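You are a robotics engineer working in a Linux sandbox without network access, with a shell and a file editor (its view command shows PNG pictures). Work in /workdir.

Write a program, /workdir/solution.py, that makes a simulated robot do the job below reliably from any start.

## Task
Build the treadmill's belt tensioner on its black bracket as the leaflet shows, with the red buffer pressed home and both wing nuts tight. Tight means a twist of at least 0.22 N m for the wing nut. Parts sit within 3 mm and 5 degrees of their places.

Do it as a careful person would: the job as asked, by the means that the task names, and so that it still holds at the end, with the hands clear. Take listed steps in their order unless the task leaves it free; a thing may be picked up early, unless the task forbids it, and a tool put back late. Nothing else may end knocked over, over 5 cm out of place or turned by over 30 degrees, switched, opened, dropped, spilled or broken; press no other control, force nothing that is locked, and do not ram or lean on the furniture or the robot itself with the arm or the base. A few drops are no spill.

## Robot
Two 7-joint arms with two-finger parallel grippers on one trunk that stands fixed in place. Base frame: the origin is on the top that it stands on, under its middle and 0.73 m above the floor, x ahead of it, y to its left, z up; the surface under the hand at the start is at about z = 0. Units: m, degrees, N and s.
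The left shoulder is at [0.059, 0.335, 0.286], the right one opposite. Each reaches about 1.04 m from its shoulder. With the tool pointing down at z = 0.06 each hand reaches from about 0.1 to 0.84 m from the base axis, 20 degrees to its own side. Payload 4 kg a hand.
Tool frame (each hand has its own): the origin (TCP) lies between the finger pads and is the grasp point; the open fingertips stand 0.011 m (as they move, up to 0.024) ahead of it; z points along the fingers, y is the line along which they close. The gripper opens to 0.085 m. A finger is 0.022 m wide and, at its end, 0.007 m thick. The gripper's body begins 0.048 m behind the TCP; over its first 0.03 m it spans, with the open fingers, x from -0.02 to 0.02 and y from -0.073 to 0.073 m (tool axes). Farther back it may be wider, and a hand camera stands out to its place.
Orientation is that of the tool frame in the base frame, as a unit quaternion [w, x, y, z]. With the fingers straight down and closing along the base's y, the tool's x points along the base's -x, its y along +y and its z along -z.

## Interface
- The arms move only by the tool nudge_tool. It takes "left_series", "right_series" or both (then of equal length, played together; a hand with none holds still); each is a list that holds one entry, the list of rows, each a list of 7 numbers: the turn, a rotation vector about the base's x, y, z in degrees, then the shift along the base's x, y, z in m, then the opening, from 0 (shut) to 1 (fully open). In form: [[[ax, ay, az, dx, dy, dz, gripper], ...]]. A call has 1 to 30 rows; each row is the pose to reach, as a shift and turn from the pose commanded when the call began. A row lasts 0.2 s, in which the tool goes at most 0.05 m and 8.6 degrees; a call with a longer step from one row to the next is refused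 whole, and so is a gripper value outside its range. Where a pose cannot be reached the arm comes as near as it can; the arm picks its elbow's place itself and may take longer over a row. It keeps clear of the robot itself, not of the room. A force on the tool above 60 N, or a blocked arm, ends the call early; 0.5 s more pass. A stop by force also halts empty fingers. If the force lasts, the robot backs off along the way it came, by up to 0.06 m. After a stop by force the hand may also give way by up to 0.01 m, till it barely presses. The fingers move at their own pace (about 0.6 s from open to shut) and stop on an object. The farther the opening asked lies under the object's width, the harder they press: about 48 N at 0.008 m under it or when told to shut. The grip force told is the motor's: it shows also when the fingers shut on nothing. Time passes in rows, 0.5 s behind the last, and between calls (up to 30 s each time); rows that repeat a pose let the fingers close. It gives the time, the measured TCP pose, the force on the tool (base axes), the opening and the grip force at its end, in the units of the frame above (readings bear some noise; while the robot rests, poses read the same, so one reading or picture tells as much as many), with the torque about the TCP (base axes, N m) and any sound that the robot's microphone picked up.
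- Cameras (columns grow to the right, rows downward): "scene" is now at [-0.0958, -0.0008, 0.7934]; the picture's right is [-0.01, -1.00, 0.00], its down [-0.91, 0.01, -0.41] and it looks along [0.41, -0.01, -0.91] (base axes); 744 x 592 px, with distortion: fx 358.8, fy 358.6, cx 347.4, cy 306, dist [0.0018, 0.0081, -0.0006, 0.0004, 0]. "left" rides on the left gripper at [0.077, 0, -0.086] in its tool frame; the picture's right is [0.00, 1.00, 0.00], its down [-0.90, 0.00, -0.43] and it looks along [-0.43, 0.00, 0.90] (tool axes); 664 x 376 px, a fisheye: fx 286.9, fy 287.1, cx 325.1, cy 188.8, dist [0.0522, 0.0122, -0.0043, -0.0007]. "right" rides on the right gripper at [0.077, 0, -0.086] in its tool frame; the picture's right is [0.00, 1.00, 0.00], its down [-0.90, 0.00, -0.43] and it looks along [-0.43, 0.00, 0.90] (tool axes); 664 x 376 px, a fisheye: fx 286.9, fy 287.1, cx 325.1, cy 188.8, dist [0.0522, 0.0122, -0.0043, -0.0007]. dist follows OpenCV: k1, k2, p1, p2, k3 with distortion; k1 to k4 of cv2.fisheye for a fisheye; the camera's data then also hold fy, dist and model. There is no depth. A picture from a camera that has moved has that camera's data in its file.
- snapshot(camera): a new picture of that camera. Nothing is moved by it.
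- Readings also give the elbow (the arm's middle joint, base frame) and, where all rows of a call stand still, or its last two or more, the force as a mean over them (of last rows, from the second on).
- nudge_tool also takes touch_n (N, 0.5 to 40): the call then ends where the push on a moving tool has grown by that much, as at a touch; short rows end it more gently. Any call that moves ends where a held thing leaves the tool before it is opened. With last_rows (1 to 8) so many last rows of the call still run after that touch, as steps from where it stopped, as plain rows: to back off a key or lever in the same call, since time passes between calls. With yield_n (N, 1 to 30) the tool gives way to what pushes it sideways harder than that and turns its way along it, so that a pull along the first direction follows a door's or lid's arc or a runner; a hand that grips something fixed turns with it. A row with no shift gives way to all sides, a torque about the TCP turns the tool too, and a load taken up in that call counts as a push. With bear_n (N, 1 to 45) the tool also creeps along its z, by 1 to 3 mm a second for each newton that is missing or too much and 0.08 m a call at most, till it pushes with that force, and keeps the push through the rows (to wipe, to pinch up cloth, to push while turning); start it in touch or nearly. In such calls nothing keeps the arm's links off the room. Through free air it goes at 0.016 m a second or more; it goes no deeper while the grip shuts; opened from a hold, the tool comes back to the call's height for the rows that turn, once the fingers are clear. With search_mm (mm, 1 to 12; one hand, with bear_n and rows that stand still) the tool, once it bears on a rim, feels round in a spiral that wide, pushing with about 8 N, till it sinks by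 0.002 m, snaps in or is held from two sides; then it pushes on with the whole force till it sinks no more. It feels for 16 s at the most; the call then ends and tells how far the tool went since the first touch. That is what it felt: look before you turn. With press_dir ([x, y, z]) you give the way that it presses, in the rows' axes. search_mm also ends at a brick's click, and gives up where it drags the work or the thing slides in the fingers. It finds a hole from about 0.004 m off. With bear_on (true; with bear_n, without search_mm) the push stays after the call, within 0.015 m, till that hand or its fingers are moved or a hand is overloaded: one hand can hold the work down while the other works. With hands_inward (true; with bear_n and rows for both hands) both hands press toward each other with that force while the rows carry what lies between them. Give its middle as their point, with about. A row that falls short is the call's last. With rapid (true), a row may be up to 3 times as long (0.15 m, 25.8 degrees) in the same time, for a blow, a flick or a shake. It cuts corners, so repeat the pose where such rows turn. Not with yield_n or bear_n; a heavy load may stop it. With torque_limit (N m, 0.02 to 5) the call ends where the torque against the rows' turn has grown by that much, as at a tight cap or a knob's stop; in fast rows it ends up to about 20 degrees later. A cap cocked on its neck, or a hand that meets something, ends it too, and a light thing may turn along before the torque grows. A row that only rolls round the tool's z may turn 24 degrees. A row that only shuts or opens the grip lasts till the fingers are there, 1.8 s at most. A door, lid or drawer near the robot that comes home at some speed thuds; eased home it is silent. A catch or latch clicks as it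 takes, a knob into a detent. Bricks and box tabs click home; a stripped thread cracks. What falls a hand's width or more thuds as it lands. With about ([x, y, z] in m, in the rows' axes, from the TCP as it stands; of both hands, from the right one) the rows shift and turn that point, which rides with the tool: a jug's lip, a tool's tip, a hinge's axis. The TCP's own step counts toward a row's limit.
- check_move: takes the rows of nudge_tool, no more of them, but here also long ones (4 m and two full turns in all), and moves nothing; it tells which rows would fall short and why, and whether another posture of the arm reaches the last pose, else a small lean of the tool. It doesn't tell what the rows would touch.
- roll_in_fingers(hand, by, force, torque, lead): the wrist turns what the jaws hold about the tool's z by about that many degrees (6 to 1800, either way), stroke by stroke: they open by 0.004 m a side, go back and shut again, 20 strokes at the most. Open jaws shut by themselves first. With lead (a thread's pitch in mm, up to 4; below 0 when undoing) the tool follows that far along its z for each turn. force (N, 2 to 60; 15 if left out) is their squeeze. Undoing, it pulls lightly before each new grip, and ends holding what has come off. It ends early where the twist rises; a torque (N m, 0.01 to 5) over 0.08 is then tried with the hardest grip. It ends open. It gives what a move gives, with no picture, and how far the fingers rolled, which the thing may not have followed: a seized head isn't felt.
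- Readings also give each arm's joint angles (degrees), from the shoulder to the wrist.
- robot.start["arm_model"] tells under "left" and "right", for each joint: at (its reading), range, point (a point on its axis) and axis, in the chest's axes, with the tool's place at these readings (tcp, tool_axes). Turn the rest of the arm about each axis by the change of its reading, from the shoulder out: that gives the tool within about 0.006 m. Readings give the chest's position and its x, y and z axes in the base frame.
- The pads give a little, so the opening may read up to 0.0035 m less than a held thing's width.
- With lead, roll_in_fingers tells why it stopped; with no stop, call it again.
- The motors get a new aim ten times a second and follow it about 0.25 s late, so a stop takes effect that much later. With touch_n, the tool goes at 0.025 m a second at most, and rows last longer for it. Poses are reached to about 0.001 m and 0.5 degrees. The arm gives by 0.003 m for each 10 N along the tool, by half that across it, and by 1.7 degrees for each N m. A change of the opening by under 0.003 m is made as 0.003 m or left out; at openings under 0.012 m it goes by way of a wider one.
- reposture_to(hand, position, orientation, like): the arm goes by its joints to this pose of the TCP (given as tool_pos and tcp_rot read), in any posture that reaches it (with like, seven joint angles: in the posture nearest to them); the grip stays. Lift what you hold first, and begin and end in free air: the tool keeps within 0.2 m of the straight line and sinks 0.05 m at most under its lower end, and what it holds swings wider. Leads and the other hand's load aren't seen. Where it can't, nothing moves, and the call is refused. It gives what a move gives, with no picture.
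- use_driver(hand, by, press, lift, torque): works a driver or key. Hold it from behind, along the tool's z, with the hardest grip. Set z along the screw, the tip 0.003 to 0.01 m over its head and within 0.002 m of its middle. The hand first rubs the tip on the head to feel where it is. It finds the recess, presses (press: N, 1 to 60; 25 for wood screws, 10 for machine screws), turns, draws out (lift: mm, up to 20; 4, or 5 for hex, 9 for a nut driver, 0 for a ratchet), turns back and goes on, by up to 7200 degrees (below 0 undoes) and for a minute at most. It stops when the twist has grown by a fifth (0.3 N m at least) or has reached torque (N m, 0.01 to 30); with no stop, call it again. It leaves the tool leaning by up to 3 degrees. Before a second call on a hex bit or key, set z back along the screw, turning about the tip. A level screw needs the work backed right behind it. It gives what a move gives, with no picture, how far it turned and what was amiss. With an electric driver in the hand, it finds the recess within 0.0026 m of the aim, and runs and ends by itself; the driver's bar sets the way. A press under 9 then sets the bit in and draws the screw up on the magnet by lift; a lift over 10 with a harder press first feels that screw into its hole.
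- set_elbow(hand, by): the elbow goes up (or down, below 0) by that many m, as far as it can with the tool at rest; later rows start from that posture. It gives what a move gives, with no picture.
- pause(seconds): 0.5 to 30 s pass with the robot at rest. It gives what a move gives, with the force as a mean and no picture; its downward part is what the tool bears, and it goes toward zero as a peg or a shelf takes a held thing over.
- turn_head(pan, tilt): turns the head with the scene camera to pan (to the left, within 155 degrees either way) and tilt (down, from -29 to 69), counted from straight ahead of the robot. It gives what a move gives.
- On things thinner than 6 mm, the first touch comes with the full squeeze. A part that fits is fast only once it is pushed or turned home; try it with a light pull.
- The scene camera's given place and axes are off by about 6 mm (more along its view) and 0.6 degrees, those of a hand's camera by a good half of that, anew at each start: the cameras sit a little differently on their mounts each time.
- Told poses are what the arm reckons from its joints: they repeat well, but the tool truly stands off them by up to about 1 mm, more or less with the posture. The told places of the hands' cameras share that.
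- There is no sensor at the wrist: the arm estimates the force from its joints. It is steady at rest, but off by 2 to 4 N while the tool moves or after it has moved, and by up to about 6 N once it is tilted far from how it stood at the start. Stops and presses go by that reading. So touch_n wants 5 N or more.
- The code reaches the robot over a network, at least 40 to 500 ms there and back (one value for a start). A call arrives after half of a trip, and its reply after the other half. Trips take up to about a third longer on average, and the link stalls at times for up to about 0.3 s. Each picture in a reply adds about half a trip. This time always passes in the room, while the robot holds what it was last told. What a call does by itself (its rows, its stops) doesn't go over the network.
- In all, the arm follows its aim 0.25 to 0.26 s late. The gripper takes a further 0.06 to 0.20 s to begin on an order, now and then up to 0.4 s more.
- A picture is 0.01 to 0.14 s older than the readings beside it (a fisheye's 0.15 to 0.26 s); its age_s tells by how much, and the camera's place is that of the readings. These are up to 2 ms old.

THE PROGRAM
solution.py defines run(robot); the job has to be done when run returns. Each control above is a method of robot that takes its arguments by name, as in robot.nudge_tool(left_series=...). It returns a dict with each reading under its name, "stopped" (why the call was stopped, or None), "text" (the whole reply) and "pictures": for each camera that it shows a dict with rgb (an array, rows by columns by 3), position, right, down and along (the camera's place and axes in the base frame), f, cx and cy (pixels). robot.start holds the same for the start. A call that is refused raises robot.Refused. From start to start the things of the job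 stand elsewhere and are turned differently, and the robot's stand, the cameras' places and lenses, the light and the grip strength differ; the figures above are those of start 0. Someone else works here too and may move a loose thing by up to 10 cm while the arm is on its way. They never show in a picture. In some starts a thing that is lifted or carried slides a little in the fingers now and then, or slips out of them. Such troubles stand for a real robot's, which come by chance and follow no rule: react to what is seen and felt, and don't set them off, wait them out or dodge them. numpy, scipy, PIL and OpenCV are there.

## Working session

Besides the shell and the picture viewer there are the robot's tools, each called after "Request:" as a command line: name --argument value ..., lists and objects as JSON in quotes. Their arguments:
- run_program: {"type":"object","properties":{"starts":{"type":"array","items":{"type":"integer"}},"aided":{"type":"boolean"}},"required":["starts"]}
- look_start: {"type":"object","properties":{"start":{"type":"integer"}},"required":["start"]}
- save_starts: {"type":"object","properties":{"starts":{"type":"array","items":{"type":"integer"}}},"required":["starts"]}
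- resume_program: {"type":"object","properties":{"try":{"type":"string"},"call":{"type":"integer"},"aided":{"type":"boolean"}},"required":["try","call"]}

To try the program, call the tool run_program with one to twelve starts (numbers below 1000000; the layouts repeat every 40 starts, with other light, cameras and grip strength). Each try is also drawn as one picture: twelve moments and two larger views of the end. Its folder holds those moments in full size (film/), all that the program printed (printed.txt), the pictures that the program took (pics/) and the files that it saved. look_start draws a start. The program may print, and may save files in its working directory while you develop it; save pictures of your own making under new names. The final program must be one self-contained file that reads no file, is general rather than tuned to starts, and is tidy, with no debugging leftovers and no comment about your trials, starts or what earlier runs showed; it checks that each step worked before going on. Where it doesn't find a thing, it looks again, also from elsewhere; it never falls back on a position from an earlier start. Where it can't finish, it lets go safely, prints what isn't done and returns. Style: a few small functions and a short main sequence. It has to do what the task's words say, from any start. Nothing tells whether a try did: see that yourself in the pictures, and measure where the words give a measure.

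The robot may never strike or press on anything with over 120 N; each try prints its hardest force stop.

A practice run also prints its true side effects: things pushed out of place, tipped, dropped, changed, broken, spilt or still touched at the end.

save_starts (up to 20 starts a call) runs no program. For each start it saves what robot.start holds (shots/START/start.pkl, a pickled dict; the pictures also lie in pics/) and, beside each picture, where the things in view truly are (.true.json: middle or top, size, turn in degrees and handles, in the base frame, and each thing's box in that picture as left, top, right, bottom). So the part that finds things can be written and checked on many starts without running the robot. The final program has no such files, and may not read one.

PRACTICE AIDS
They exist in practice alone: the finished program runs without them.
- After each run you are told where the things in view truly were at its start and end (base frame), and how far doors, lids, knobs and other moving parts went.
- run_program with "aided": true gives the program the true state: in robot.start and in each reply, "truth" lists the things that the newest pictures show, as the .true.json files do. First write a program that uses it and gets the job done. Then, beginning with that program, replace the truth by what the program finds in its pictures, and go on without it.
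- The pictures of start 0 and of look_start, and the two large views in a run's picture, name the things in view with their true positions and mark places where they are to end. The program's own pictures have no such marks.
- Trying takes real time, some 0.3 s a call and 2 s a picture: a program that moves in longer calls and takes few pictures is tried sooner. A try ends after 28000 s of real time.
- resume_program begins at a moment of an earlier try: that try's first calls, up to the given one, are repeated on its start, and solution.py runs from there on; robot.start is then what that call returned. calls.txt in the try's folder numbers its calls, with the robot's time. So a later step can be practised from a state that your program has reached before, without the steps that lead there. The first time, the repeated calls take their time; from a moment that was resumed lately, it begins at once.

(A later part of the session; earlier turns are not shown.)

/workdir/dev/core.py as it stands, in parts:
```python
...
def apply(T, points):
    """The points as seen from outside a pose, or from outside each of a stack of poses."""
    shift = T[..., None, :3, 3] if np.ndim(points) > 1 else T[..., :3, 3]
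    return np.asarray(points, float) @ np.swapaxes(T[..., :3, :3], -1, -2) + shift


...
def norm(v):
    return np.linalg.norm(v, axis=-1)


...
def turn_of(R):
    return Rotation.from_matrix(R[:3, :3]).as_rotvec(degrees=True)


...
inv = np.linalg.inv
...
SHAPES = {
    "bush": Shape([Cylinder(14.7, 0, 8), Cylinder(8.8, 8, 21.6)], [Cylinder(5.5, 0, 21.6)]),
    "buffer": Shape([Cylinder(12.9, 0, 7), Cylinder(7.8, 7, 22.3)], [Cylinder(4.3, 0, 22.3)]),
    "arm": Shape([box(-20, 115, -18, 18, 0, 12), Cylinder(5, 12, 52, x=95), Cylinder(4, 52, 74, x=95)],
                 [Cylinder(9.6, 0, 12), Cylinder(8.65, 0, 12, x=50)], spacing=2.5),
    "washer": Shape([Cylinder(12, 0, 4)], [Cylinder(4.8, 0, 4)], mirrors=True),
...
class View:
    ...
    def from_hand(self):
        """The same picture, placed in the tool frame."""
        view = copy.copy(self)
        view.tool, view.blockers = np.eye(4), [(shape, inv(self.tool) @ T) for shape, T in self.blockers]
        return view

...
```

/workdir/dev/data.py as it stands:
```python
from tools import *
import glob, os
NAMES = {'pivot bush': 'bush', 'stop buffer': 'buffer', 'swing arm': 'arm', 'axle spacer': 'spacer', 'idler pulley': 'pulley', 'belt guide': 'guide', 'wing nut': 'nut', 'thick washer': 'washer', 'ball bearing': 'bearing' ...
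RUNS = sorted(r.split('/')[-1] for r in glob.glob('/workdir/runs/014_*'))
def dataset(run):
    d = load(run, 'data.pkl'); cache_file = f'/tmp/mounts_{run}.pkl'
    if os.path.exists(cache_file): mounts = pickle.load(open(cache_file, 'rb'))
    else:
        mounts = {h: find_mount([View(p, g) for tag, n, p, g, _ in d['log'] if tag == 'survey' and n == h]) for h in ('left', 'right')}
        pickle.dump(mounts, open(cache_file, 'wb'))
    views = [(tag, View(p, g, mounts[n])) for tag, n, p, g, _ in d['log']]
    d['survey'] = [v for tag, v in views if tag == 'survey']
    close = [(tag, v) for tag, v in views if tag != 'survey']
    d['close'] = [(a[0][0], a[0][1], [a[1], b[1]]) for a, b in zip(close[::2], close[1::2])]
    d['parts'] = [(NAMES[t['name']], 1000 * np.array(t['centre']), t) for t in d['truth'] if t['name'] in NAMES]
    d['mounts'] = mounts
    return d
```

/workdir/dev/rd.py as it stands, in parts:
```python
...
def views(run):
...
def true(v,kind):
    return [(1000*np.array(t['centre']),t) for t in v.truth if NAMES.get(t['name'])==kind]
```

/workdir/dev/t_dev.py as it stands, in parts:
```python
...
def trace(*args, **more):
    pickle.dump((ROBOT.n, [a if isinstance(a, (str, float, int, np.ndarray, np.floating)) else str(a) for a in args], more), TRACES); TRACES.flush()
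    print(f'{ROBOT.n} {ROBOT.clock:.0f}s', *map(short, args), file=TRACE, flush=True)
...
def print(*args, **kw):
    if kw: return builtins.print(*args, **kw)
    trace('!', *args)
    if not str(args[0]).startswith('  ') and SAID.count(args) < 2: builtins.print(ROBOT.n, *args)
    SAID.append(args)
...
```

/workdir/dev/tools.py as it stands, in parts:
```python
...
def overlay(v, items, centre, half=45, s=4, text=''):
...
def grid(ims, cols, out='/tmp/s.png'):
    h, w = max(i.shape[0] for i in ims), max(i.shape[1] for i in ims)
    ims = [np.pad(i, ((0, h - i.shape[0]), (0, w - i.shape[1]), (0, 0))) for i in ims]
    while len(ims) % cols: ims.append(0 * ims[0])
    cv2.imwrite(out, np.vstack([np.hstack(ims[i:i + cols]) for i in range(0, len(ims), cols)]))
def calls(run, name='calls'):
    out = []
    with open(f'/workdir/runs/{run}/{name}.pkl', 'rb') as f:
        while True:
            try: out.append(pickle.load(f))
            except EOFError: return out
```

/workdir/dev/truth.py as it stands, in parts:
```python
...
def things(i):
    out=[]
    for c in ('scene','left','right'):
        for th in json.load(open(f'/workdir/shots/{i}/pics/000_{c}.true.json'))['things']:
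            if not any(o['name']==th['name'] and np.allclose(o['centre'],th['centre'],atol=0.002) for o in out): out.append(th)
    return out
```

```bash
cd /workdir && cat src/l_place.py src/m_fasten.py src/n_main.py; cat dev/t_log.py dev/t_dev.py dev/t_only.py dev/st.py dev/tr.sh dev/ins.sh
```

```text
# ------------------------------------------------------------------------------------------ placing parts

PECKS = [np.zeros(2)] + [apply(rot_z(angle), (radius, 0, 0))[:2]
                         for radius, step in ((0.9, 60), (1.8, 30)) for angle in range(0, 360, step)]


def locate(job, step, views, held):
    """Finds just where the base of a step stands now, with the round parts on it. Gives how it has moved."""
    base = job.base(step)
    members = [base] + [part for done, part in zip(STEPS, job.fitted[1:]) if done.base == step.base and done.kind in ROUND]
    group = Group(members + [(PLATE, base.pose)] * (base.kind == "bracket"), base.pose)
    views = [view.among(part for part in job.things(but=held) if part not in members) for view in views]
    T = refine(group, base.pose, views, (3, 3, 0.3, 0.01, 0.01, 1.5), (7, 5, 4, 3, 2, 2, 1.5, 1.5))
    trace("base", inv(base.pose) @ T, agreement(group, T, views))
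    moved = T @ inv(base.pose)
    for part in members:
        part.pose = moved @ part.pose
    return moved


def hover(job, hand, part, hold, goal, step):
    """Brings a held part over a goal, and looks how it is held and where its seat is. Gives the goal as seen."""
    relief, views = job.relief(but=part), []
    tool = goal @ inv(part.grip)
    over = lifted(tool, 26 - relief.room([goal], part.shape.points, 2)[0])
    for shift in ((-50, 0, 0), (0, 50, 0), (0, -50, 0), (0, 0, 0)) if step else ():
        if hand.travel(lifted(pose(tool[:3, :3] @ shift * (1, 1, 0)) @ over, 25), relief, [over, tool]):
            views.append(hand.look())
            break
    if not hand.travel(over, relief, [tool]):
        return None
    views.append(hand.look())
    if not hand.is_holding:
        raise Missing(f"the {part.kind} has slipped out of the fingers")
    part.grip = fit_held(part, views, hand.gap / hold.width)
    hand.load = apply(part.grip, part.shape.points)
    if step:
        goal = locate(job, step, [view.among([(part.shape, view.tool @ part.grip)]) for view in views], part) @ goal
    return goal


def insert(hand, part, tool, engaged):
    """Lowers a held part onto its pin, and feels round till the hand gets below a height. Tells whether it did."""
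    hand.move(lifted(tool, (hand.aim - tool)[2, 3] - 21), step=10, rest=1)
    for shift in PECKS:
        target = pose((*shift, -1)) @ tool
        if shift.any():
            hand.move(lifted(target, (hand.aim - target)[2, 3] + 2.5), rest=1)
        hand.move(target, step=2, touch_n=7)
        trace("peck", shift, (hand.pose - tool)[:3, 3], hand.force, hand.gap, engaged - tool[2, 3])
        if hand.pose[2, 3] < engaged:
            part.pose = hand.pose @ part.grip
            if hand.height_over(tool) > 2 and part.kind != "nut":
                hand.move(lifted(target, max(hand.height_over(tool) - 13, -8)), step=1.5, touch_n=26)
                trace("push", (hand.pose - tool)[:3, 3], hand.force, hand.gap)
            return True
    hand.move(lifted(hand.aim, 10), step=10)
    return False


def lay_down(hand, part, tool):
    hand.move(lifted(tool, 5), step=10, rest=1)
    hand.move(lifted(tool, 0.5), step=1.5, touch_n=6)
    trace("laid", (hand.pose - tool)[:3, 3], hand.force)
    part.pose = hand.pose @ part.grip


def bring_over(job, hand, part, hold, step, seat_too):
    """Brings a held part over the best goal that the hand can get to. Gives that goal, and the set it is from."""
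    relief = job.relief(but=part)
    for goals in job.goal_sets(part, step, seat_too):
        for _, goal in best_goals(hand, hold._replace(grip=part.grip), goals, relief, slack=2.2):
            goal = hover(job, hand, part, hold, goal, step if goals.on_seat else None)
            if goal is not None:
                return goal, goals
    raise Trouble(f"there is nowhere to put the {part.kind}")


def deliver(job, hand, part, hold, step):
    """Puts a held part on its pin, or else on the board, to be taken anew. Tells whether it is on its pin."""
    for attempt in range(6):
        goal, goals = bring_over(job, hand, part, hold, step, seat_too=attempt < 3)
        tool = goal @ inv(part.grip)
        is_crowded = job.relief(but=part).crowding(lifted(tool, 3.5)[None], hold.width)[0] == np.inf
        if is_crowded or lean_of(tool) > goals.lean + 5:
            continue
        engaged = (tool + job.seat(step) - goal)[2, 3] + step.entry - (1.2 if part.kind == "bearing" else 2.5)
        if not goals.on_seat:
            lay_down(hand, part, tool)
        elif not insert(hand, part, tool, engaged):
            continue
        hand.let_go(hold.width, 12 if part.kind == "arm" else 16 + 2 * part.shape.middle[2])
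        return goals.on_seat
    raise Trouble(f"the {part.kind} does not go where it should")
# ------------------------------------------------------------------------------------ pressing and turning

STIFFNESS = 3.3
PUSHES = [(0, 0.8), (25, 0.8), (38, 1.8), (50, 2.4)]  # a force, and the height under which a part is then at home


def press_poses(job, last, part, step, turn):
    """Ways (hand, poses) of setting the fingertips on a part at its seat, on both sides of its pin; best first."""
    seat, relief = job.seat(step), job.relief(but=part)
    top = 12 if part.kind == "arm" else 2 * part.shape.middle[2]
    yaws = lean_and_yaw(last.aim)[1] + np.arange(0, 360, 15)
    tools = chain(pose(seat[:3, 3]), [upright_tool(0, 0, top + fingertip(step.straddle), yaw) for yaw in yaws])
    crowded = relief.room(tools, hull(step.straddle)[1], 7) < 3
    options = []
    for hand in job.hands:
        detours = abs(angle_between(tools[:, :3, 0], last.aim[:3, 0]) - turn) / 2 if hand is last else 60
        costs = 100 * crowded + hand.strain(tools) + detours
        options += [(costs[k], hand, tools[k]) for k in np.argsort(costs)[:3] if costs[k] < np.inf]
    above = max(part.pose[2, 3] - seat[2, 3], 0) + 12
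    return [(hand, (lifted(T, above), T)) for _, hand, T in sorted(options, key=lambda option: option[0])]


def bear_down(hand, tool, force):
    """Pushes down with about this force for as long as that gains ground. Gives the height left over a pose."""
    gain, high = np.inf, hand.height_over(tool)
    while force and gain > 1 and high > -2.5:
        hand.move(lifted(tool, high - force / STIFFNESS), step=2, rest=1)
        gain, high = high - hand.height_over(tool), hand.height_over(tool)
    return high


def press(job, last, part, step, again):
    """Presses a part home, as told by the height of the fingertips, or by the snap of the buffer."""
    hand, (tool,) = job.approach(press_poses(job, last, part, step, 90 * again), part)
    hand.move(opening=step.straddle, rest=1)
    if hand.gap > step.straddle + 4:
        part.pose = lifted(part.pose, 15)
        hand.let_go(hand.gap, 15)
        raise Trouble(f"the {part.kind} sits too high on its pin")
    hand.move(lifted(tool, -4), step=2, touch_n=9)
    if again:
        hand.move(*[pose((*shift, hand.height_over(tool) - 4)) @ tool for shift in PECKS[::-1]], step=1)
    for force, limit in PUSHES:
        high = bear_down(hand, tool, force)
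        trace("press", force, high, hand.force, hand.gap, hand.heard)
        has_snapped = part.kind == "buffer" and "snap" in last.heard + hand.heard
        is_gone = not has_snapped and high < (-1.2 if part.kind == "buffer" else -2.5)
        is_home = has_snapped or high < limit and force >= {"arm": 38, "buffer": 50}.get(part.kind, 0)
        if is_gone or is_home:
            break
    hand.move(lifted(tool, high + 3), step=3)
    hand.let_go(step.straddle, 8)
    if is_gone:
        raise Missing(f"the {part.kind} is not on its pin")
    part.pose = lifted(job.seat(step), 0 if is_home else high)
    if not is_home:
        raise Trouble(f"the {part.kind} sticks on its pin")


def stroke_poses(job, last, nut, seat):
    """Ways (hand, poses) of turning a wing nut by half a turn, best first."""
    relief, options = job.relief(but=nut), []
    for hand, off in product(job.hands, (0, -22, 22, -44, 44)):
        yaw = heading(seat[:3, 3] - hand.shoulder) + 270 + off
        tools = chain(upright_tool(*seat[:3, 3] + (2 + fingertip(16)) * UP, yaw), [rot_z(a) for a in range(0, 181, 30)])
        cost = hand.strain(tools).mean() + 20 * (hand is not last) + 100 * (relief.room(tools, hull(48)[1], 14).min() < 0)
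        options.append((cost, hand, (lifted(tools[3], 30), *tools[::3])))
    return [(hand, poses) for cost, hand, poses in sorted(options, key=lambda option: option[0]) if cost < np.inf]


def find_wings(job, hand, nut, start):
    """Looks from above which way the wings of a nut on its thread point."""
    hand.move(lifted(start @ rot_z(90), 30), opening=48, rest=2)
    guesses = [nut.pose @ rot_z(yaw) for yaw in range(0, 180, 10)]
    views = [hand.look().among(job.things(but=nut))]
    T, quality = scan(nut.shape, guesses, views, (2, 2, 0), 1, (1.5, 1.5, 0.5, 0.5, 0.5, 20))
    trace("nut", inv(nut.pose) @ T, quality)
    if quality > 0.45:
        nut.pose = placed(rot_z(heading(T[:3, 0])), nut.pose[:3, 3])


def screw(hand, start, angle, height):
    """Turns a wing nut by its hub, half a turn at a stroke, till it has withstood the twist twice running.

    Gives whether it has, and how high it still stands by the turns that were made.
    """
    def at(angle, height):
        return lifted(start @ rot_z(angle), max(height, -0.5))

    hand.move(at(angle, 30))
    hand.move(at(angle, height), step=4, touch_n=9)
    stops = 0
    for _ in range(22):
        hand.move(opening=0, rest=2)
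        if abs(hand.gap - 16) > 3.5:
            break
        goals = [at(a, height - 0.7 - (a - angle) / 360 * PITCH) for a in np.linspace(angle, 180, 3)[1:]]
        stopped = hand.move(*goals, torque_limit=TWIST)
        turned_by = (lean_and_yaw(start)[1] - lean_and_yaw(hand.aim)[1] - angle + 90) % 360 - 90
        trace("stroke", angle, turned_by, hand.gap, hand.force, hand.torque, (hand.pose - start)[:3, 3], height, str(stopped)[:60], hand.heard)
        stops = 0 if not stopped else stops + 1 if turned_by < 30 else 1
        angle, height = angle + turned_by, height - turned_by / 360 * PITCH
        if stops == 2:
            break
        hand.move(opening=48, rest=2)
        if angle > 160:
            angle -= 180
            hand.move(at(angle + 90, height), at(angle, height))
    return stops == 2, height


def tighten(job, last, nut, step, again):
    """Screws a wing nut down till it is tight, and checks by the count of turns that it has come to its seat."""
    seat = job.seat(step)
    height = np.clip(nut.pose[2, 3] - seat[2, 3], 0, step.entry - HUB)
    nut.pose = placed(nut.pose, lifted(seat, height)[:3, 3]) @ rot_z(60 * again)
    hand, (start, *_) = job.approach(stroke_poses(job, last, nut, seat), nut)
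    find_wings(job, hand, nut, start)
    is_tight, height = screw(hand, start, (lean_and_yaw(start)[1] - heading(nut.pose[:3, 0]) + 20) % 180 - 20, height)
    is_gone = hand.gap < 11
    hand.let_go(48 - PLAY)
    if is_gone:
        raise Missing("the wing nut is not on its thread")
    nut.pose = placed(nut.pose, lifted(seat, max(height, 0))[:3, 3])
    find_wings(job, hand, nut, start)
    if not is_tight or height > 2.5:
        raise Trouble("the wing nut is not tight on its seat")


def fasten(job, hand, part, step):
    """Presses or screws a part home, which is on its pin and is never pulled off again. Tells whether it is home."""
    for attempt in range(4):
        try:
            (tighten if step.kind == "nut" else press)(job, hand, part, step, again=attempt > 0)
        except Missing:
            raise
        except Trouble as trouble:
            print(f"{step.kind}: {trouble}")
        else:
            job.loose.remove(part)
            job.fitted.append(part)
            trace("FITTED", step.kind)
            return True
    return False
# ------------------------------------------------------------------------------------------ the assembly

def install(job, step):
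    """Does one step of the leaflet, with further tries where something goes wrong. Tells whether it is done."""
    is_lost = False
    for _ in range(12):
        try:
            if is_lost or job.board is None:
                job.survey()
            is_lost = False
            part, hand, hold = fetch(job, step)
            if deliver(job, hand, part, hold, step):
                return fasten(job, hand, part, step)
        except Trouble as trouble:
            print(f"{step.kind}: {trouble}")
            is_lost = isinstance(trouble, Missing) or any(len(hand.load) for hand in job.hands)
            for hand in job.hands:
                hand.set_down()
    return False


def run(robot):
    job = Job(robot)
    try:
        for hand in job.hands:
            hand.straighten()
        for step in STEPS:
            if not install(job, step):
                break
        for hand in job.hands:
            job.park(hand)
    except Trouble as trouble:
        print(trouble)
    if job.steps_left():
        print("Not done:", ", ".join(step.kind for step in job.steps_left()))
import pickle, time, os
np.set_printoptions(suppress=True, precision=2, linewidth=170)
class Logged:
    """Development only: records every call and reply."""
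    def __init__(self, robot):
        self.robot, self.start, self.Refused = robot, robot.start, robot.Refused
        self.file = open('calls.pkl', 'wb'); self.truth = {}; self.n = 0; self.clock = 0
        self.note('start', {}, dict(robot.start))
    def note(self, name, args, reply):
        pickle.dump((name, args, reply), self.file); self.file.flush()
        if isinstance(reply, dict):
            self.clock = reply.get('clock', self.clock)
            for t in reply.get('truth') or []:
                self.truth[(t['name'], round(t['centre'][0], 2), round(t['centre'][1], 2))] = t
    def __getattr__(self, name):
        def call(**args):
            self.n += 1
            try: reply = getattr(self.robot, name)(**args)
            except self.Refused as e:
                print('REFUSED', name, e); self.note(name, args, str(e)); raise
            self.note(name, args, dict(reply))
            if name == 'check_move' and 'short' in reply['text']: print('   check:', reply['text'][:150].replace('\n', ' '))
            if reply.get('stopped') and 'as much as was asked' not in reply['stopped']: print('   STOP', self.n, name, reply['stopped'][:200])
            return reply
        return call
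ROBOT = None
def short(x):
    if isinstance(x, np.ndarray) and x.shape == (4, 4):
        return '<' + short(x[:3, 3]) + ' ' + short(turn_of(x)) + '>'
    if isinstance(x, np.ndarray): return ','.join(f'{v:.1f}' for v in x)
    return f'{x:.2f}' if isinstance(x, (float, np.floating)) else str(x)
TRACE = open('trace.txt', 'w')
TRACES = open('trace.pkl', 'wb')
def trace(*args, **more):
    pickle.dump((ROBOT.n, [a if isinstance(a, (str, float, int, np.ndarray, np.floating)) else str(a) for a in args], more), TRACES); TRACES.flush()
    print(f'{ROBOT.n} {ROBOT.clock:.0f}s', *map(short, args), file=TRACE, flush=True)
import builtins, traceback
SAID = []
def print(*args, **kw):
    if kw: return builtins.print(*args, **kw)
    trace('!', *args)
    if not str(args[0]).startswith('  ') and SAID.count(args) < 2: builtins.print(ROBOT.n, *args)
    SAID.append(args)
plain_run = run
def run(robot):
    global ROBOT
    ROBOT = Logged(robot); t0 = time.time()
    try: plain_run(ROBOT)
    except Exception as e: print('CRASH', repr(e)); traceback.print_exc(file=TRACE)
    finally: trace('end real', time.time() - t0, 'cpu', time.process_time())

plain_fetch = fetch
def fetch(job, step):
    trace('fetch', step.kind, board=job.board, loose=[(p.kind, p.pose) for p in job.loose], fitted=[(p.kind, p.pose) for p in job.fitted])
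    return plain_fetch(job, step)
STEPS[:] = [STEPS[-1], STEPS[4], STEPS[4]] + [s for s in STEPS[:-1] if s.kind != 'nut']
class Done(Exception): pass
plain_pick = pick_up
def pick_up(job, part, step, favourite):
    if part.kind == 'nut' and part.pose[2, 2] > 0.95:
        job.loose.remove(part); job.fitted.append(part); trace('FITTED upright'); raise Done
    return plain_pick(job, part, step, favourite)
plain_install = install
def install(job, step):
    if len(job.fitted) > 3: return False
    try: return plain_install(job, step)
    except Done: return True
"""Rebuilds the job as it stood at a fetch of a logged run."""
from tools import *
def state(run,n):
    Tr=calls(run,'trace'); C=calls(run)
    i=max(k for k,(c,a,m) in enumerate(Tr) if a[0]=='fetch' and c<=n); m=Tr[i][2]
    class R: start=C[0][2]
    job=Job(R); job.board=m['board']; job.ground=Relief([(s,job.board) for s in (BOARD,PLATE,WALL)],job.ground)
    job.fitted=[Part(k,T) for k,T in m['fitted']]; job.loose=[Part(k,T) for k,T in m['loose']]
    kind=Tr[i][1][1]; step=next(s for s in STEPS if s.kind==kind)
    a=next(a for c,a,_ in Tr[i:] if a[0]=='inspect')
    part=min((p for p in job.loose if p.kind==kind),key=lambda p:norm((p.pose-a[3])[:3,3])); part.pose=tidied(kind,a[4],[]) if kind!='guide' else a[4]
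    return job,step,part
def picture(job,part,half=110,s=3,extra=()):
    h=job.relief().heights; x,y=(part.middle[:2]-Relief.corner).astype(int)
    im=cv2.applyColorMap(np.uint8(np.clip(np.sqrt(h[x-half:x+half,y-half:y+half])*28,0,255)),cv2.COLORMAP_TURBO)[::-1,::-1]
    im=cv2.resize(im.copy(),None,fx=s,fy=s,interpolation=cv2.INTER_NEAREST)
    for p in extra: cv2.circle(im,(int((half-(p[1]-part.middle[1]))*s),int((half-(p[0]-part.middle[0]))*s)),1,(255,255,255),-1)
    return im
if __name__=='__main__':
    ims=[]
    for a in sys.argv[1:]:
        run,n=a.split(':'); job,step,part=state(run,int(n)); relief=job.relief()
        print(a,part.kind,show(part.pose))
        holds={h:[x for f in FACES[part.kind] for x in holds_on(f,part,h,relief)] for h in job.hands}
        print('  holds',{h.name:(len(holds[h]),sorted({(x.width,round(lean_of(part.pose@inv(x.grip)))) for x in holds[h]})[:6]) for h in holds})
        for goals in job.goal_sets(part,step):
            P=ranked_plans({h:0 for h in job.hands},holds,goals,job.relief(but=part))
            print('  ',len(goals.poses),len(P),[(round(c),h.name[0],round(lean_of(part.pose@inv(x.grip))),round(lean_of(g@inv(x.grip)))) for c,h,x,g in P[:3]],end=';')
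        print(); im=picture(job,part,s=2); cv2.putText(im,a[9:],(3,15),0,.5,(255,255,255)); ims.append(im)
    grid(ims,4)
#!/bin/bash
# tr.sh RUN FROM TO [pattern to drop]
awk -v a=$2 -v b=$3 '$1>=a && $1<=b' /workdir/runs/$1/trace.txt | grep -v "check:" | grep -vE "${4:-XXXX}" | cut -c1-${W:-170}
#!/bin/bash
# compact view of insertions: ins.sh RUN FROM TO
awk -v a=$2 -v b=$3 '$1>=a && $1<=b' /workdir/runs/$1/trace.txt | python3 -c "
import sys,re
out=''
for l in sys.stdin:
    w=l.split(); k=w[2]
    if k=='plan': out+=f'\n{w[0]} {w[3][0]} w{w[5]} {float(w[7]):.0f}>{float(w[9]):.0f}'
    elif k=='grip': out+=f' g{w[3][:-1]}'
    elif k=='held': out+=(' SLID '+w[7]+' '+w[8] if float(w[9])>float(w[6])+.15 else '')
    elif k=='base': pass
    elif k=='peck': out+=f' k{w[4].split(\",\")[2]}'
    elif k=='push': out+=f' push{w[3].split(\",\")[2]}'
    elif k=='laid': out+=' laid'
    elif k=='shove': out+=' SHOVE'
    elif k=='press': out+=f' P{w[3]}:{float(w[4]):.1f}'
    elif k=='FITTED': out+=' OK'
    elif k=='survey': out+=' [survey]'
    elif k=='!' and 'check:' not in l and 'torque grew' not in l: out+=' !'+(' '.join(w[5:])[-26:] if 'STOP' not in l else 'STOP '+l.split(':',1)[1][5:20].strip())
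print(out)
"
```

```bash
cd /workdir && cat dev/truth.py dev/sub.py && cat > dev/e24.py <<'EOF'
from truth import things
import numpy as np
np.set_printoptions(suppress=True,precision=3,linewidth=200)
names=set()
for i in range(40):
    T=things(i)
    T=T if isinstance(T,list) else list(T.values())
    if i==0:
        for t in T: print({k:v for k,v in t.items() if k!='box'})
EOF
dev/py e24.py | cut -c1-220
```

```text
import json, numpy as np
def things(i):
    out=[]
    for c in ('scene','left','right'):
        for th in json.load(open(f'/workdir/shots/{i}/pics/000_{c}.true.json'))['things']:
            if not any(o['name']==th['name'] and np.allclose(o['centre'],th['centre'],atol=0.002) for o in out): out.append(th)
    return out
def sub(f, a, b):
    f = '/workdir/src/' + f + '.py'
    s = open(f).read(); assert s.count(a) == 1, (f, s.count(a), a); open(f, 'w').write(s.replace(a, b))
def cut(f, a, b, new):
    """Replaces from the start of a up to (not including) b."""
    f = '/workdir/src/' + f + '.py'
    s = open(f).read(); assert s.count(a) == 1, (f, s.count(a), a); i = s.index(a); j = s.index(b, i + 1) if b else len(s)
    open(f, 'w').write(s[:i] + new + s[j:])
{'name': 'pivot bush', 'centre': [0.118, -0.052, 0.011], 'size': [0.03, 0.03, 0.022], 'yaw': 95.0, 'tilt': 0, 'foot_top_z': [0.0, 0.022]}
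{'name': 'swing arm', 'centre': [0.28, 0.28, 0.049], 'size': [0.135, 0.036, 0.074], 'yaw': 178.0, 'tilt': 16, 'foot_top_z': [0.009, 0.09]}
{'name': 'thick washer', 'centre': [0.38, 0.2, 0.019], 'size': [0.025, 0.025, 0.004], 'yaw': -90.0, 'tilt': 0, 'foot_top_z': [0.017, 0.021]}
{'name': 'axle spacer', 'centre': [0.126, 0.046, 0.006], 'size': [0.018, 0.018, 0.012], 'yaw': -29.0, 'tilt': 0, 'foot_top_z': [0.0, 0.012]}
{'name': 'ball bearing', 'centre': [0.22, -0.17, 0.022], 'size': [0.03, 0.03, 0.009], 'yaw': -90.0, 'tilt': 0, 'foot_top_z': [0.017, 0.026]}
{'name': 'idler pulley', 'centre': [0.3, -0.12, 0.023], 'size': [0.055, 0.055, 0.028], 'yaw': -90.0, 'tilt': 0, 'foot_top_z': [0.009, 0.037]}
{'name': 'ball bearing', 'centre': [0.385, -0.17, 0.022], 'size': [0.03, 0.03, 0.009], 'yaw': -90.0, 'tilt': 0, 'foot_top_z': [0.017, 0.026]}
{'name': 'thick washer', 'centre': [0.38, -0.095, 0.019], 'size': [0.025, 0.025, 0.004], 'yaw': -90.0, 'tilt': 0, 'foot_top_z': [0.017, 0.021]}
{'name': 'belt guide', 'centre': [0.341, -0.321, 0.031], 'size': [0.018, 0.072, 0.062], 'yaw': 66.0, 'tilt': 0, 'foot_top_z': [0.0, 0.062]}
{'name': 'stop buffer', 'centre': [0.096, 0.175, 0.012], 'size': [0.026, 0.026, 0.023], 'yaw': 145.0, 'tilt': 0, 'foot_top_z': [0.0, 0.023]}
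{'name': 'wing nut', 'centre': [0.458, 0.134, 0.017], 'size': [0.04, 0.016, 0.02], 'yaw': -39.0, 'tilt': 90, 'foot_top_z': [0.009, 0.025]}
{'name': 'wing nut', 'centre': [0.447, -0.165, 0.017], 'size': [0.04, 0.016, 0.02], 'yaw': 4.0, 'tilt': 90, 'foot_top_z': [0.009, 0.025]}
{'name': 'tensioner leaflet', 'centre': [0.6, 0.25, 0.133], 'size': [0.42, 0.193, 0.265], 'yaw': -90.0, 'tilt': 0, 'foot_top_z': [0.0, 0.265]}
{'name': 'peg tin', 'centre': [0.61, -0.16, 0.02], 'size': [0.096, 0.096, 0.04], 'yaw': -90.0, 'tilt': 0, 'foot_top_z': [0.0, 0.04]}
{'name': 'peg', 'centre': [0.59, -0.25, 0.008], 'size': [0.072, 0.01, 0.016], 'yaw': -6.0, 'tilt': 0, 'foot_top_z': [0.0, 0.016]}
{'name': 'tensioner parts board', 'centre': [0.335, 0.05, 0.011], 'size': [0.64, 0.31, 0.021], 'yaw': -90.0, 'tilt': 0, 'foot_top_z': [0.0, 0.021]}
```

```bash
cd /workdir && cat > dev/e24.py <<'EOF'
from truth import things
import numpy as np
np.set_printoptions(suppress=True,precision=3,linewidth=200)
from collections import Counter
C=Counter()
for i in range(40):
    T=things(i)
    b=next((t for t in T if 'board' in t['name']),None)
    if not b: print(i,'no board'); continue
    for t in T:
        if t['name'] in ('tensioner leaflet','peg tin','peg') or t['name'] not in ('pivot bush','swing arm','thick washer','axle spacer','ball bearing','idler pulley','belt guide','stop buffer','wing nut','tensioner parts board'):
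            C[(t['name'],tuple(np.round((np.array(t['centre'])-b['centre'])*1000)[:2].astype(int).tolist()),tuple(t['size']),t['yaw'] if t['name']!='peg' else 0)]+=1
for k in sorted(C): print(k,C[k])
P=[]
for i in range(40):
    T=things(i); b=next((t for t in T if 'board' in t['name']),None)
    for t in T:
        if t['name'] in ('pivot bush','swing arm','axle spacer','idler pulley','belt guide','stop buffer','wing nut'):
            P.append((t['name'],*((np.array(t['centre'])-b['centre'])*1000)[:2],*(np.array(t['centre'])*1000)[:2]))
for n in sorted({p[0] for p in P}):
    A=np.array([p[1:] for p in P if p[0]==n]); print(n,len(A),A.min(0),A.max(0))
EOF
dev/py e24.py | cut -c1-220
```

```text
5 no board
6 no board
7 no board
8 no boardTraceback (most recent call last):
  File "/workdir/dev/e24.py", line 12, in <module>
    C[(t['name'],tuple(np.round((np.array(t['centre'])-b['centre'])*1000)[:2].astype(int).tolist()),tuple(t['size']),t['yaw'] if t['name']!='peg' else 0)]+=1
                                                                                                          ~^^^^^^^^
KeyError: 'size'
```

View /workdir/start0/pics/000_scene.png

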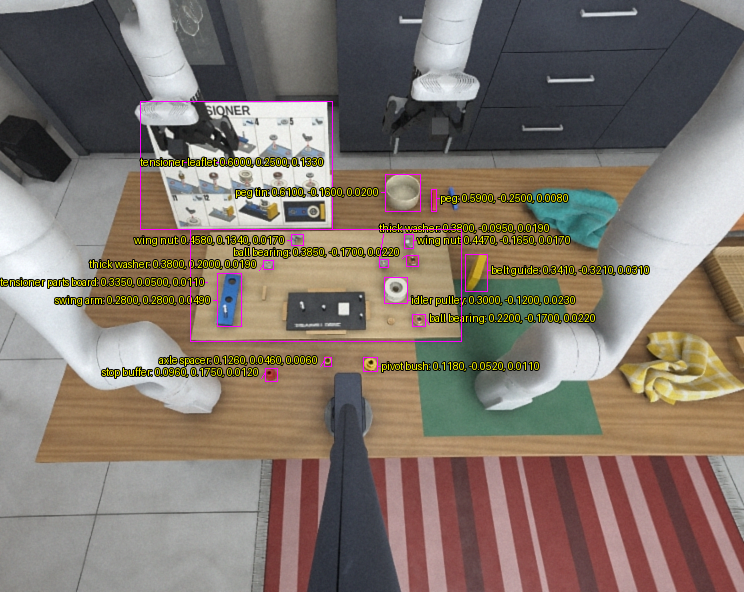

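```bash
cd /workdir && sed -i "s/tuple(t\['size'\])/tuple(t.get('size',()))/; s/t\['yaw'\] if/t.get('yaw',0) if/; s/if not b: print(i,'no board'); continue/if not b or 'size' not in b: continue/" dev/e24.py && sed -i "s/^    for t in T:$/    for t in (T if b else []):/" dev/e24.py && dev/py e24.py | cut -c1-200
```

```text
('peg', (255, -300), (0.072, 0.01, 0.016), 0) 15
('peg', (260, -355), (0.072, 0.01, 0.016), 0) 5
('peg tin', (275, -210), (0.096, 0.096, 0.04), -90.0) 21
('teal t-shirt', (197, -678), (), 0) 2
('tensioner bracket', (-85, 0), (0.19, 0.1, 0.051), -90.0) 17
('tensioner leaflet', (265, 200), (0.42, 0.193, 0.265), -90.0) 22
('tensioner leaflet', (267, 195), (0.42, 0.193, 0.265), -90.0) 1
('tensioner leaflet', (268, 174), (0.42, 0.193, 0.265), -90.0) 1
('tensioner leaflet', (268, 191), (0.42, 0.193, 0.265), -91.0) 1
('tensioner leaflet', (269, 191), (0.42, 0.193, 0.265), -91.0) 1
('tensioner leaflet', (270, 202), (0.42, 0.193, 0.265), -90.0) 1
('tensioner leaflet', (270, 214), (0.42, 0.193, 0.265), -90.0) 1
('tensioner leaflet', (271, 178), (0.42, 0.193, 0.265), -90.0) 1
('tensioner leaflet', (274, 195), (0.42, 0.193, 0.265), -90.0) 1
axle spacer 30 [-211. -160.   79. -303.] [-68. 165. 267. 266.]
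belt guide 30 [-298. -371.   23. -456.] [   8. -188.  341.   35.]
idler pulley 30 [-269. -200.   51. -320.] [-21.  50. 300. 197.]
pivot bush 30 [-309. -102.   26.  -52.] [-74. 323. 261. 490.]
stop buffer 30 [-277. -119.    8. -219.] [-44. 330. 291. 466.]
swing arm 30 [-210.  111.  125.   21.] [-17. 335. 310. 474.]
wing nut 60 [ -20. -314.  291. -407.] [149. 239. 482. 473.]
```

```bash
cd /workdir && W=200 dev/tr.sh 020_start82 0 260 "before grip|down|fetch|base" | head -60
```

```text
30 47s ! guide: the bracket is not to be seen
58 93s survey <250.9,105.0,17.0 -0.0,-0.0,-90.1> arm [303. 349.  46.] guide [ 133. -242.    9.] pulley [  99. -138.   14.] buffer [174. 284.  17.] bearing [ 220. -170.   21.] bearing [ 385. -170.   21
65 135s inspect left guide <107.5,-260.0,9.0 -27.2,87.0,27.2> <108.3,-260.9,9.0 -27.3,87.0,27.3> 0.75
67 141s plan left 85.73 72 lean 40.00 then 50.00 <380.7,34.7,9.0 0.0,0.0,-85.1>
71 146s grip 72.00 0.4,2.2,3.5 True 0.2,-0.1,-0.1
76 158s held guide <0.4,0.0,-0.5 0.1,-0.6,-0.0> 0.70 <-2.6,-0.4,-0.9 0.1,8.7,-0.1> 0.68
78 162s laid 0.1,-0.3,-0.2 -0.2,0.9,3.3
85 173s inspect left guide <380.9,34.2,8.9 -0.1,-0.2,-85.3> <382.3,33.7,9.0 -0.0,-0.0,95.1> 0.85
89 187s plan right 181.70 72 lean 30.00 then 60.00 <406.0,287.7,18.0 -46.7,80.9,46.7>
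93 193s grip 72.00 -2.8,0.5,0.6 True -0.2,-0.0,-0.8
97 200s held guide <0.5,-0.0,0.6 -0.1,1.3,0.1> 0.83 <5.1,-0.9,3.7 -0.2,-12.0,0.4> 0.76
99 204s laid 0.0,0.0,1.1 -0.3,-0.6,2.3
108 221s inspect left guide <421.4,263.5,19.1 -69.5,69.4,69.3> <423.3,263.4,18.0 -69.4,69.2,69.4> 0.90
110 228s plan left 78.81 72 lean 40.00 then 50.00 <380.7,34.7,9.0 0.0,-0.0,90.1>
114 233s grip 72.00 2.6,-0.8,3.6 True 0.2,-0.9,-0.1
118 240s held guide <-0.6,-0.2,0.3 -0.1,0.4,0.3> 0.55 <-1.3,0.7,-7.4 0.9,-0.0,0.0> 0.94
120 244s laid -0.0,-0.0,0.3 0.8,1.3,2.9
127 254s inspect left guide <380.4,34.6,9.3 0.2,0.2,90.3> <382.1,35.2,9.0 -0.0,-0.0,90.2> 0.85
131 268s plan right 183.17 72 lean 30.00 then 60.00 <406.0,287.7,18.0 -46.7,80.9,46.7>
135 274s grip 72.00 -3.5,1.2,-1.3 True -0.0,-0.1,-0.6
139 281s held guide <0.6,-0.0,0.4 -0.1,0.6,0.1> 0.90 <16.5,-0.2,5.8 -0.3,-11.8,0.5> 0.76
141 285s laid 0.1,-0.3,0.5 -0.6,-0.8,0.6
152 307s inspect left guide <421.5,263.2,18.5 -69.3,69.6,69.3> <423.4,262.6,18.0 -69.3,69.2,69.3> 0.89
154 314s plan left 78.80 72 lean 40.00 then 50.00 <380.7,34.7,9.0 0.0,-0.0,90.1>
158 319s grip 72.00 1.0,-2.2,3.6 True 0.0,-1.2,-0.2
162 327s held guide <-0.8,-0.1,0.4 -0.1,0.4,0.0> 0.59 <-19.0,-0.0,-6.7 -0.0,16.0,-0.0> 0.91
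164 330s laid 0.1,-0.2,0.3 2.7,-0.3,3.0
171 340s inspect left guide <380.9,34.4,9.3 -0.1,0.1,90.7> <367.4,56.3,33.4 64.8,65.3,-71.2> 0.39
171 340s ! guide: the guide is no longer where it was
201 386s survey <250.9,105.0,17.0 -0.0,-0.0,-90.1> arm [305. 349.  46.] guide [383.  52.  40.] pulley [  99. -138.   14.] buffer [174. 283.  17.] bearing [ 220. -170.   21.] bearing [ 384. -170.   21.
206 422s inspect left guide <382.9,51.7,71.0 126.9,127.7,0.0> <381.6,51.4,9.0 0.0,-0.0,-89.4> 0.88
208 429s plan left 175.77 72 lean 30.00 then 60.00 <304.6,-198.3,18.0 46.7,80.9,-46.7>
212 435s grip 72.00 0.2,-0.6,2.9 True 0.3,-0.5,-0.4
216 443s held guide <0.4,-0.1,0.2 -0.1,1.7,-0.1> 0.63 <16.7,-0.3,5.3 -0.3,-10.7,0.0> 0.78
218 448s laid 0.2,-0.3,2.7 1.5,-1.5,4.2
227 467s inspect right guide <304.7,-198.7,20.7 46.4,81.1,-47.1> <303.6,-198.5,18.0 46.5,81.0,-46.5> 0.86
229 475s plan right 77.39 72 lean 40.00 then 50.00 <440.8,54.5,9.0 -0.0,0.0,30.3>
233 480s grip 72.00 -0.6,-2.2,6.8 True -0.2,-0.6,0.4
237 489s held guide <0.4,-0.0,-0.3 0.1,-0.2,0.1> 0.70 <0.7,0.1,-3.7 0.2,0.1,0.1> 0.90
239 493s laid 0.3,0.3,0.5 -2.9,1.3,-1.2
246 503s inspect right guide <440.5,54.9,9.4 0.3,0.6,30.4> <439.8,54.7,9.0 -0.0,-0.0,-149.6> 0.82
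253 509s plan right 14.64 72 lean 10.00 then 10.00 <250.6,-33.0,17.0 -0.0,-0.0,-90.1>
257 514s grip 72.00 -1.7,-1.8,1.4 True 0.1,0.3,-0.5
```

```bash
cd /workdir && cat dev/tools.py dev/rd.py dev/e20.py
```

```text
import sys, pickle, time
sys.path.insert(0, '/workdir/dev')
from core import *
import core
core.trace = lambda *a, **k: None
np.set_printoptions(suppress=True, precision=2, linewidth=170)
def load(run, name='log.pkl'):
    return pickle.load(open(f'/workdir/runs/{run}/{name}', 'rb'))
def err(mount):
    E = inv(MOUNT) @ mount
    return np.r_[E[:3, 3], turn_of(E)]
def show(T):
    return f'{T[:3, 3]} tilt {angle_between(T[:3, 2], UP):.1f} az {heading(T[:3, 2]):.0f} yaw {heading(T[:3, 0]):.1f}'
def overlay(v, items, centre, half=45, s=4, text=''):
    c = np.round(v.project(np.array(centre, float))).astype(int)
    im = cv2.getRectSubPix((v.rgb[:, :, ::-1] * 255).astype(np.uint8), (2 * half + 1, 2 * half + 1), (float(c[0]), float(c[1])))
    im = cv2.resize(im, None, fx=s, fy=s, interpolation=cv2.INTER_CUBIC)
    for shape, T in items:
        for u in (v.outline(shape, T)[1] - c + half + .5) * s - .5:
            cv2.circle(im, tuple(int(k) for k in np.round(u)), 1 if s > 2.5 else 0, (255, 0, 255), -1)
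    cv2.putText(im, text, (3, 13), 0, 0.45, (0, 255, 255), 1)
    return im
def grid(ims, cols, out='/tmp/s.png'):
    h, w = max(i.shape[0] for i in ims), max(i.shape[1] for i in ims)
    ims = [np.pad(i, ((0, h - i.shape[0]), (0, w - i.shape[1]), (0, 0))) for i in ims]
    while len(ims) % cols: ims.append(0 * ims[0])
    cv2.imwrite(out, np.vstack([np.hstack(ims[i:i + cols]) for i in range(0, len(ims), cols)]))
def calls(run, name='calls'):
    out = []
    with open(f'/workdir/runs/{run}/{name}.pkl', 'rb') as f:
        while True:
            try: out.append(pickle.load(f))
            except EOFError: return out
"""Views of a logged run, with truth."""
from data import *
def views(run):
    C=calls(run); out=[]
    for n,(name,args,r) in enumerate(C):
        if isinstance(r,dict) and 'left_finger_gap' in r: last=r
        if name=='snapshot':
            h=args['camera']; gap=1000*last[h+'_finger_gap']
            v=View(r['pictures'][h],gap); v.n,v.hand,v.gap,v.truth=n,h,gap,r.get('truth') or []; v.force=last[h+'_finger_force']; out.append(v)
    f=f'/tmp/mounts_{run}.pkl'
    if os.path.exists(f): M=pickle.load(open(f,'rb'))
    else:
        M={h:find_mount([v for v in out if v.hand==h and v.gap>84][:4]) for h in('left','right')}; pickle.dump(M,open(f,'wb'))
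    for v in out: v.mount=M[v.hand]
    return out
def true(v,kind):
    return [(1000*np.array(t['centre']),t) for t in v.truth if NAMES.get(t['name'])==kind]
from rd import *
ims=[]
for a in sys.argv[1:]:
    run,ns=a.split(':'); V=views(run)
    for n in map(int,ns.split(',')):
        v=min(V,key=lambda v:abs(v.n-n))
        t=min(true(v,'nut'),key=lambda t:norm(t[0]-v.tool[:3,3]))
        print(run,v.n,t[0],{k:t[1][k] for k in t[1] if k not in('name','centre','box')})
        ims.append(overlay(v,[],t[0],half=40,s=4,text=f'{run[-2:]} {v.n}'))
grid(ims,5)
```

```bash
cd /workdir && cat > dev/e25.py <<'EOF'
from rd import *
ims=[]
for a in sys.argv[2:]:
    run,ns=a.split(':'); V=views(run)
    for n in map(int,ns.split(',')):
        v=min(V,key=lambda v:abs(v.n-n))
        ts=true(v,sys.argv[1])
        if not ts: print('not in view',v.n); continue
        t=min(ts,key=lambda t:norm(t[0]-v.tool[:3,3]))
        print(run,v.n,t[0],{k:t[1][k] for k in t[1] if k not in('name','centre','box')})
        ims.append(overlay(v,[],t[0],half=85,s=2,text=f'{run[-2:]} {v.n}'))
grid(ims,4)
EOF
dev/py e25.py guide 020_start82:63,65,83,85,106,108,125,127
```

```text
020_start82 63 [ 133. -242.    9.] {'size': [0.018, 0.072, 0.062], 'yaw': 35.0, 'tilt': 90, 'foot_top_z': [0.0, 0.018]}
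020_start82 65 [ 133. -242.    9.] {'size': [0.018, 0.072, 0.062], 'yaw': 35.0, 'tilt': 90, 'foot_top_z': [0.0, 0.018]}
020_start82 83 [381.  34.  40.] {'size': [0.018, 0.072, 0.062], 'yaw': 95.0, 'tilt': 180, 'foot_top_z': [0.009, 0.071]}
020_start82 85 [381.  34.  40.] {'size': [0.018, 0.072, 0.062], 'yaw': 95.0, 'tilt': 180, 'foot_top_z': [0.009, 0.071]}
020_start82 106 [422. 294.  18.] {'size': [0.018, 0.072, 0.062], 'yaw': 173.0, 'tilt': 90, 'foot_top_z': [0.009, 0.027]}
020_start82 108 [422. 294.  18.] {'size': [0.018, 0.072, 0.062], 'yaw': 173.0, 'tilt': 90, 'foot_top_z': [0.009, 0.027]}
020_start82 125 [381.  35.  40.] {'size': [0.018, 0.072, 0.062], 'yaw': 90.0, 'tilt': 180, 'foot_top_z': [0.009, 0.071]}
020_start82 127 [381.  35.  40.] {'size': [0.018, 0.072, 0.062], 'yaw': 90.0, 'tilt': 180, 'foot_top_z': [0.009, 0.071]}
```

View /tmp/s.png

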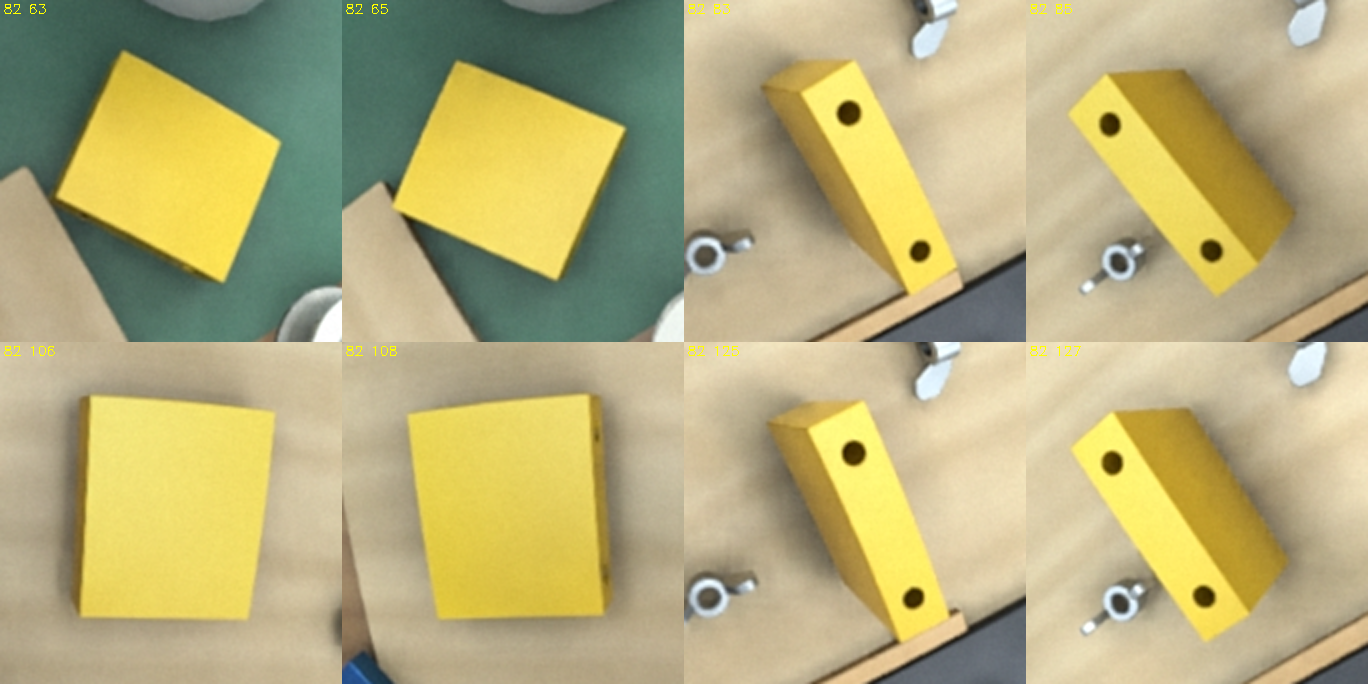

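```bash
cd /workdir && cat > dev/e26.py <<'EOF'
from tools import *
import glob
for f in sorted(glob.glob('/workdir/runs/0*/trace.pkl')):
    run=f.split('/')[-2]
    if int(run[:3])<int(sys.argv[1]): continue
    Tr=calls(run,'trace')
    for i,(n,a,m) in enumerate(Tr):
        if a[0]=='held' and 'grip' in m and a[5]>a[3]+0.15:
            g=m['grip']; S=g@a[4]; c=SHAPES[a[1]].middle
            d=apply(S,c)-apply(g,c); r=turn_of(S@inv(g))
            nxt=next(b for _,b,_ in Tr[i+1:] if b[0] in('peck','laid','!','held'))
            print(run[1:3],run[9:],n,a[1],'d',d,'r',r.round(),f'{a[3]:.2f}>{a[5]:.2f}',nxt[0],(nxt[2] if nxt[0]=='peck' else nxt[1] if nxt[0]=='laid' else ''))
EOF
dev/py e26.py 17
```

```text
20 103 93 nut d [-2.26  0.15  3.13] r [ 3.  9. -2.] 0.59>0.79 laid [0.56 0.19 0.14]
20 111 270 nut d [3.25 0.11 1.81] r [-0. -4. -0.] 0.26>0.70 laid [-0.04  0.11  0.07]
20 116 48 guide d [ 1.64 -0.12  7.25] r [ 0. -5.  0.] 0.45>0.88 laid [0.33 0.43 0.56]
20 119 115 guide d [-8.17  0.07 -3.94] r [-0.  3.  0.] 0.58>0.84 laid [-0.87 -0.13  8.47]
20 82 118 guide d [-4.89  0.21  5.76] r [-1. -0. -1.] 0.55>0.94 laid [-0.02 -0.04  0.26]
20 82 162 guide d [ 0.6   0.   13.08] r [ 0. 16.  0.] 0.59>0.91 laid [ 0.1  -0.17  0.32]
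20 82 237 guide d [-2.34  0.04  3.01] r [ 0. -0.  0.] 0.70>0.90 laid [0.32 0.26 0.51]
20 87 86 guide d [-2.33  0.73  3.04] r [-1.  0. -1.] 0.61>0.90 laid [0.31 0.22 0.55]
20 94 50 guide d [ 3.91 -0.03  5.43] r [ 0. -1.  0.] 0.35>0.88 laid [0.02 0.14 0.16]
20 94 114 guide d [-1.91 -0.01  8.3 ] r [0. 1. 0.] 0.28>0.93 peck [ 0.06  0.84 -0.34]
```

```bash
cd /workdir && cat > dev/e27.py <<'EOF'
from rd import *
ims=[]
for a in sys.argv[1:]:
    run,n=a.split(':'); n=int(n); V=views(run); Tr=calls(run,'trace')
    _,a,m=next(t for t in Tr if t[0]==n and t[1][0]=='held')
    v=next(v for v in V if v.n==n); print(run,n,'gravity in tool',-v.tool[2,:3], true(v,a[1]))
    shape=SHAPES[a[1]]; g=m['grip']; h=v.from_hand()
    for T in (g@a[2],g@a[4]):
        ims.append(overlay(h,[(shape,T)],(0,0,20),half=130,s=1.3*1 and 2,text=run[-3:]))
    print('  est',apply(v.tool@g@a[4],shape.middle),'firm',apply(v.tool@g@a[2],shape.middle))
grid([cv2.resize(i,None,fx=.7,fy=.7,interpolation=cv2.INTER_AREA) for i in ims],4)
EOF
dev/py e27.py 020_start82:162 020_start119:115 020_start116:48 020_start82:216 | cut -c1-330
```

```text
020_start82 162 gravity in tool [-0.77  0.    0.64] [(array([380.,  35.,  63.]), {'name': 'belt guide', 'centre': [0.38, 0.035, 0.063], 'size': [0.018, 0.072, 0.062], 'yaw': 90.0, 'tilt': 180, 'foot_top_z': [0.031, 0.094]})]
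  est [380.65  24.67  57.88] firm [380.64  34.51  66.23]
020_start119 115 gravity in tool [-0.5  -0.    0.87] [(array([ 418., -142.,   62.]), {'name': 'belt guide', 'centre': [0.418, -0.142, 0.062], 'size': [0.018, 0.072, 0.062], 'yaw': 33.0, 'tilt': 93, 'foot_top_z': [0.024, 0.099]})]
  est [ 415.03 -137.49   64.88] firm [ 420.18 -145.36   65.66]
020_start116 48 gravity in tool [ 0.5  -0.    0.87] [(array([331.,  55.,  60.]), {'name': 'belt guide', 'centre': [0.331, 0.055, 0.06], 'size': [0.018, 0.072, 0.062], 'yaw': 10.0, 'tilt': 4, 'foot_top_z': [0.026, 0.093]})]
  est [331.88  52.81  58.4 ] firm [331.89  53.61  66.3 ]
020_start82 216 gravity in tool [-0.86 -0.    0.5 ] [(array([ 320., -226.,   41.]), {'name': 'belt guide', 'centre': [0.32, -0.226, 0.041], 'size': [0.018, 0.072, 0.062], 'yaw': 47.0, 'tilt': 90, 'foot_top_z': [0.032, 0.05]})]
  est [ 322.57 -229.57   32.83] firm [ 320.43 -225.53   42.48]
```

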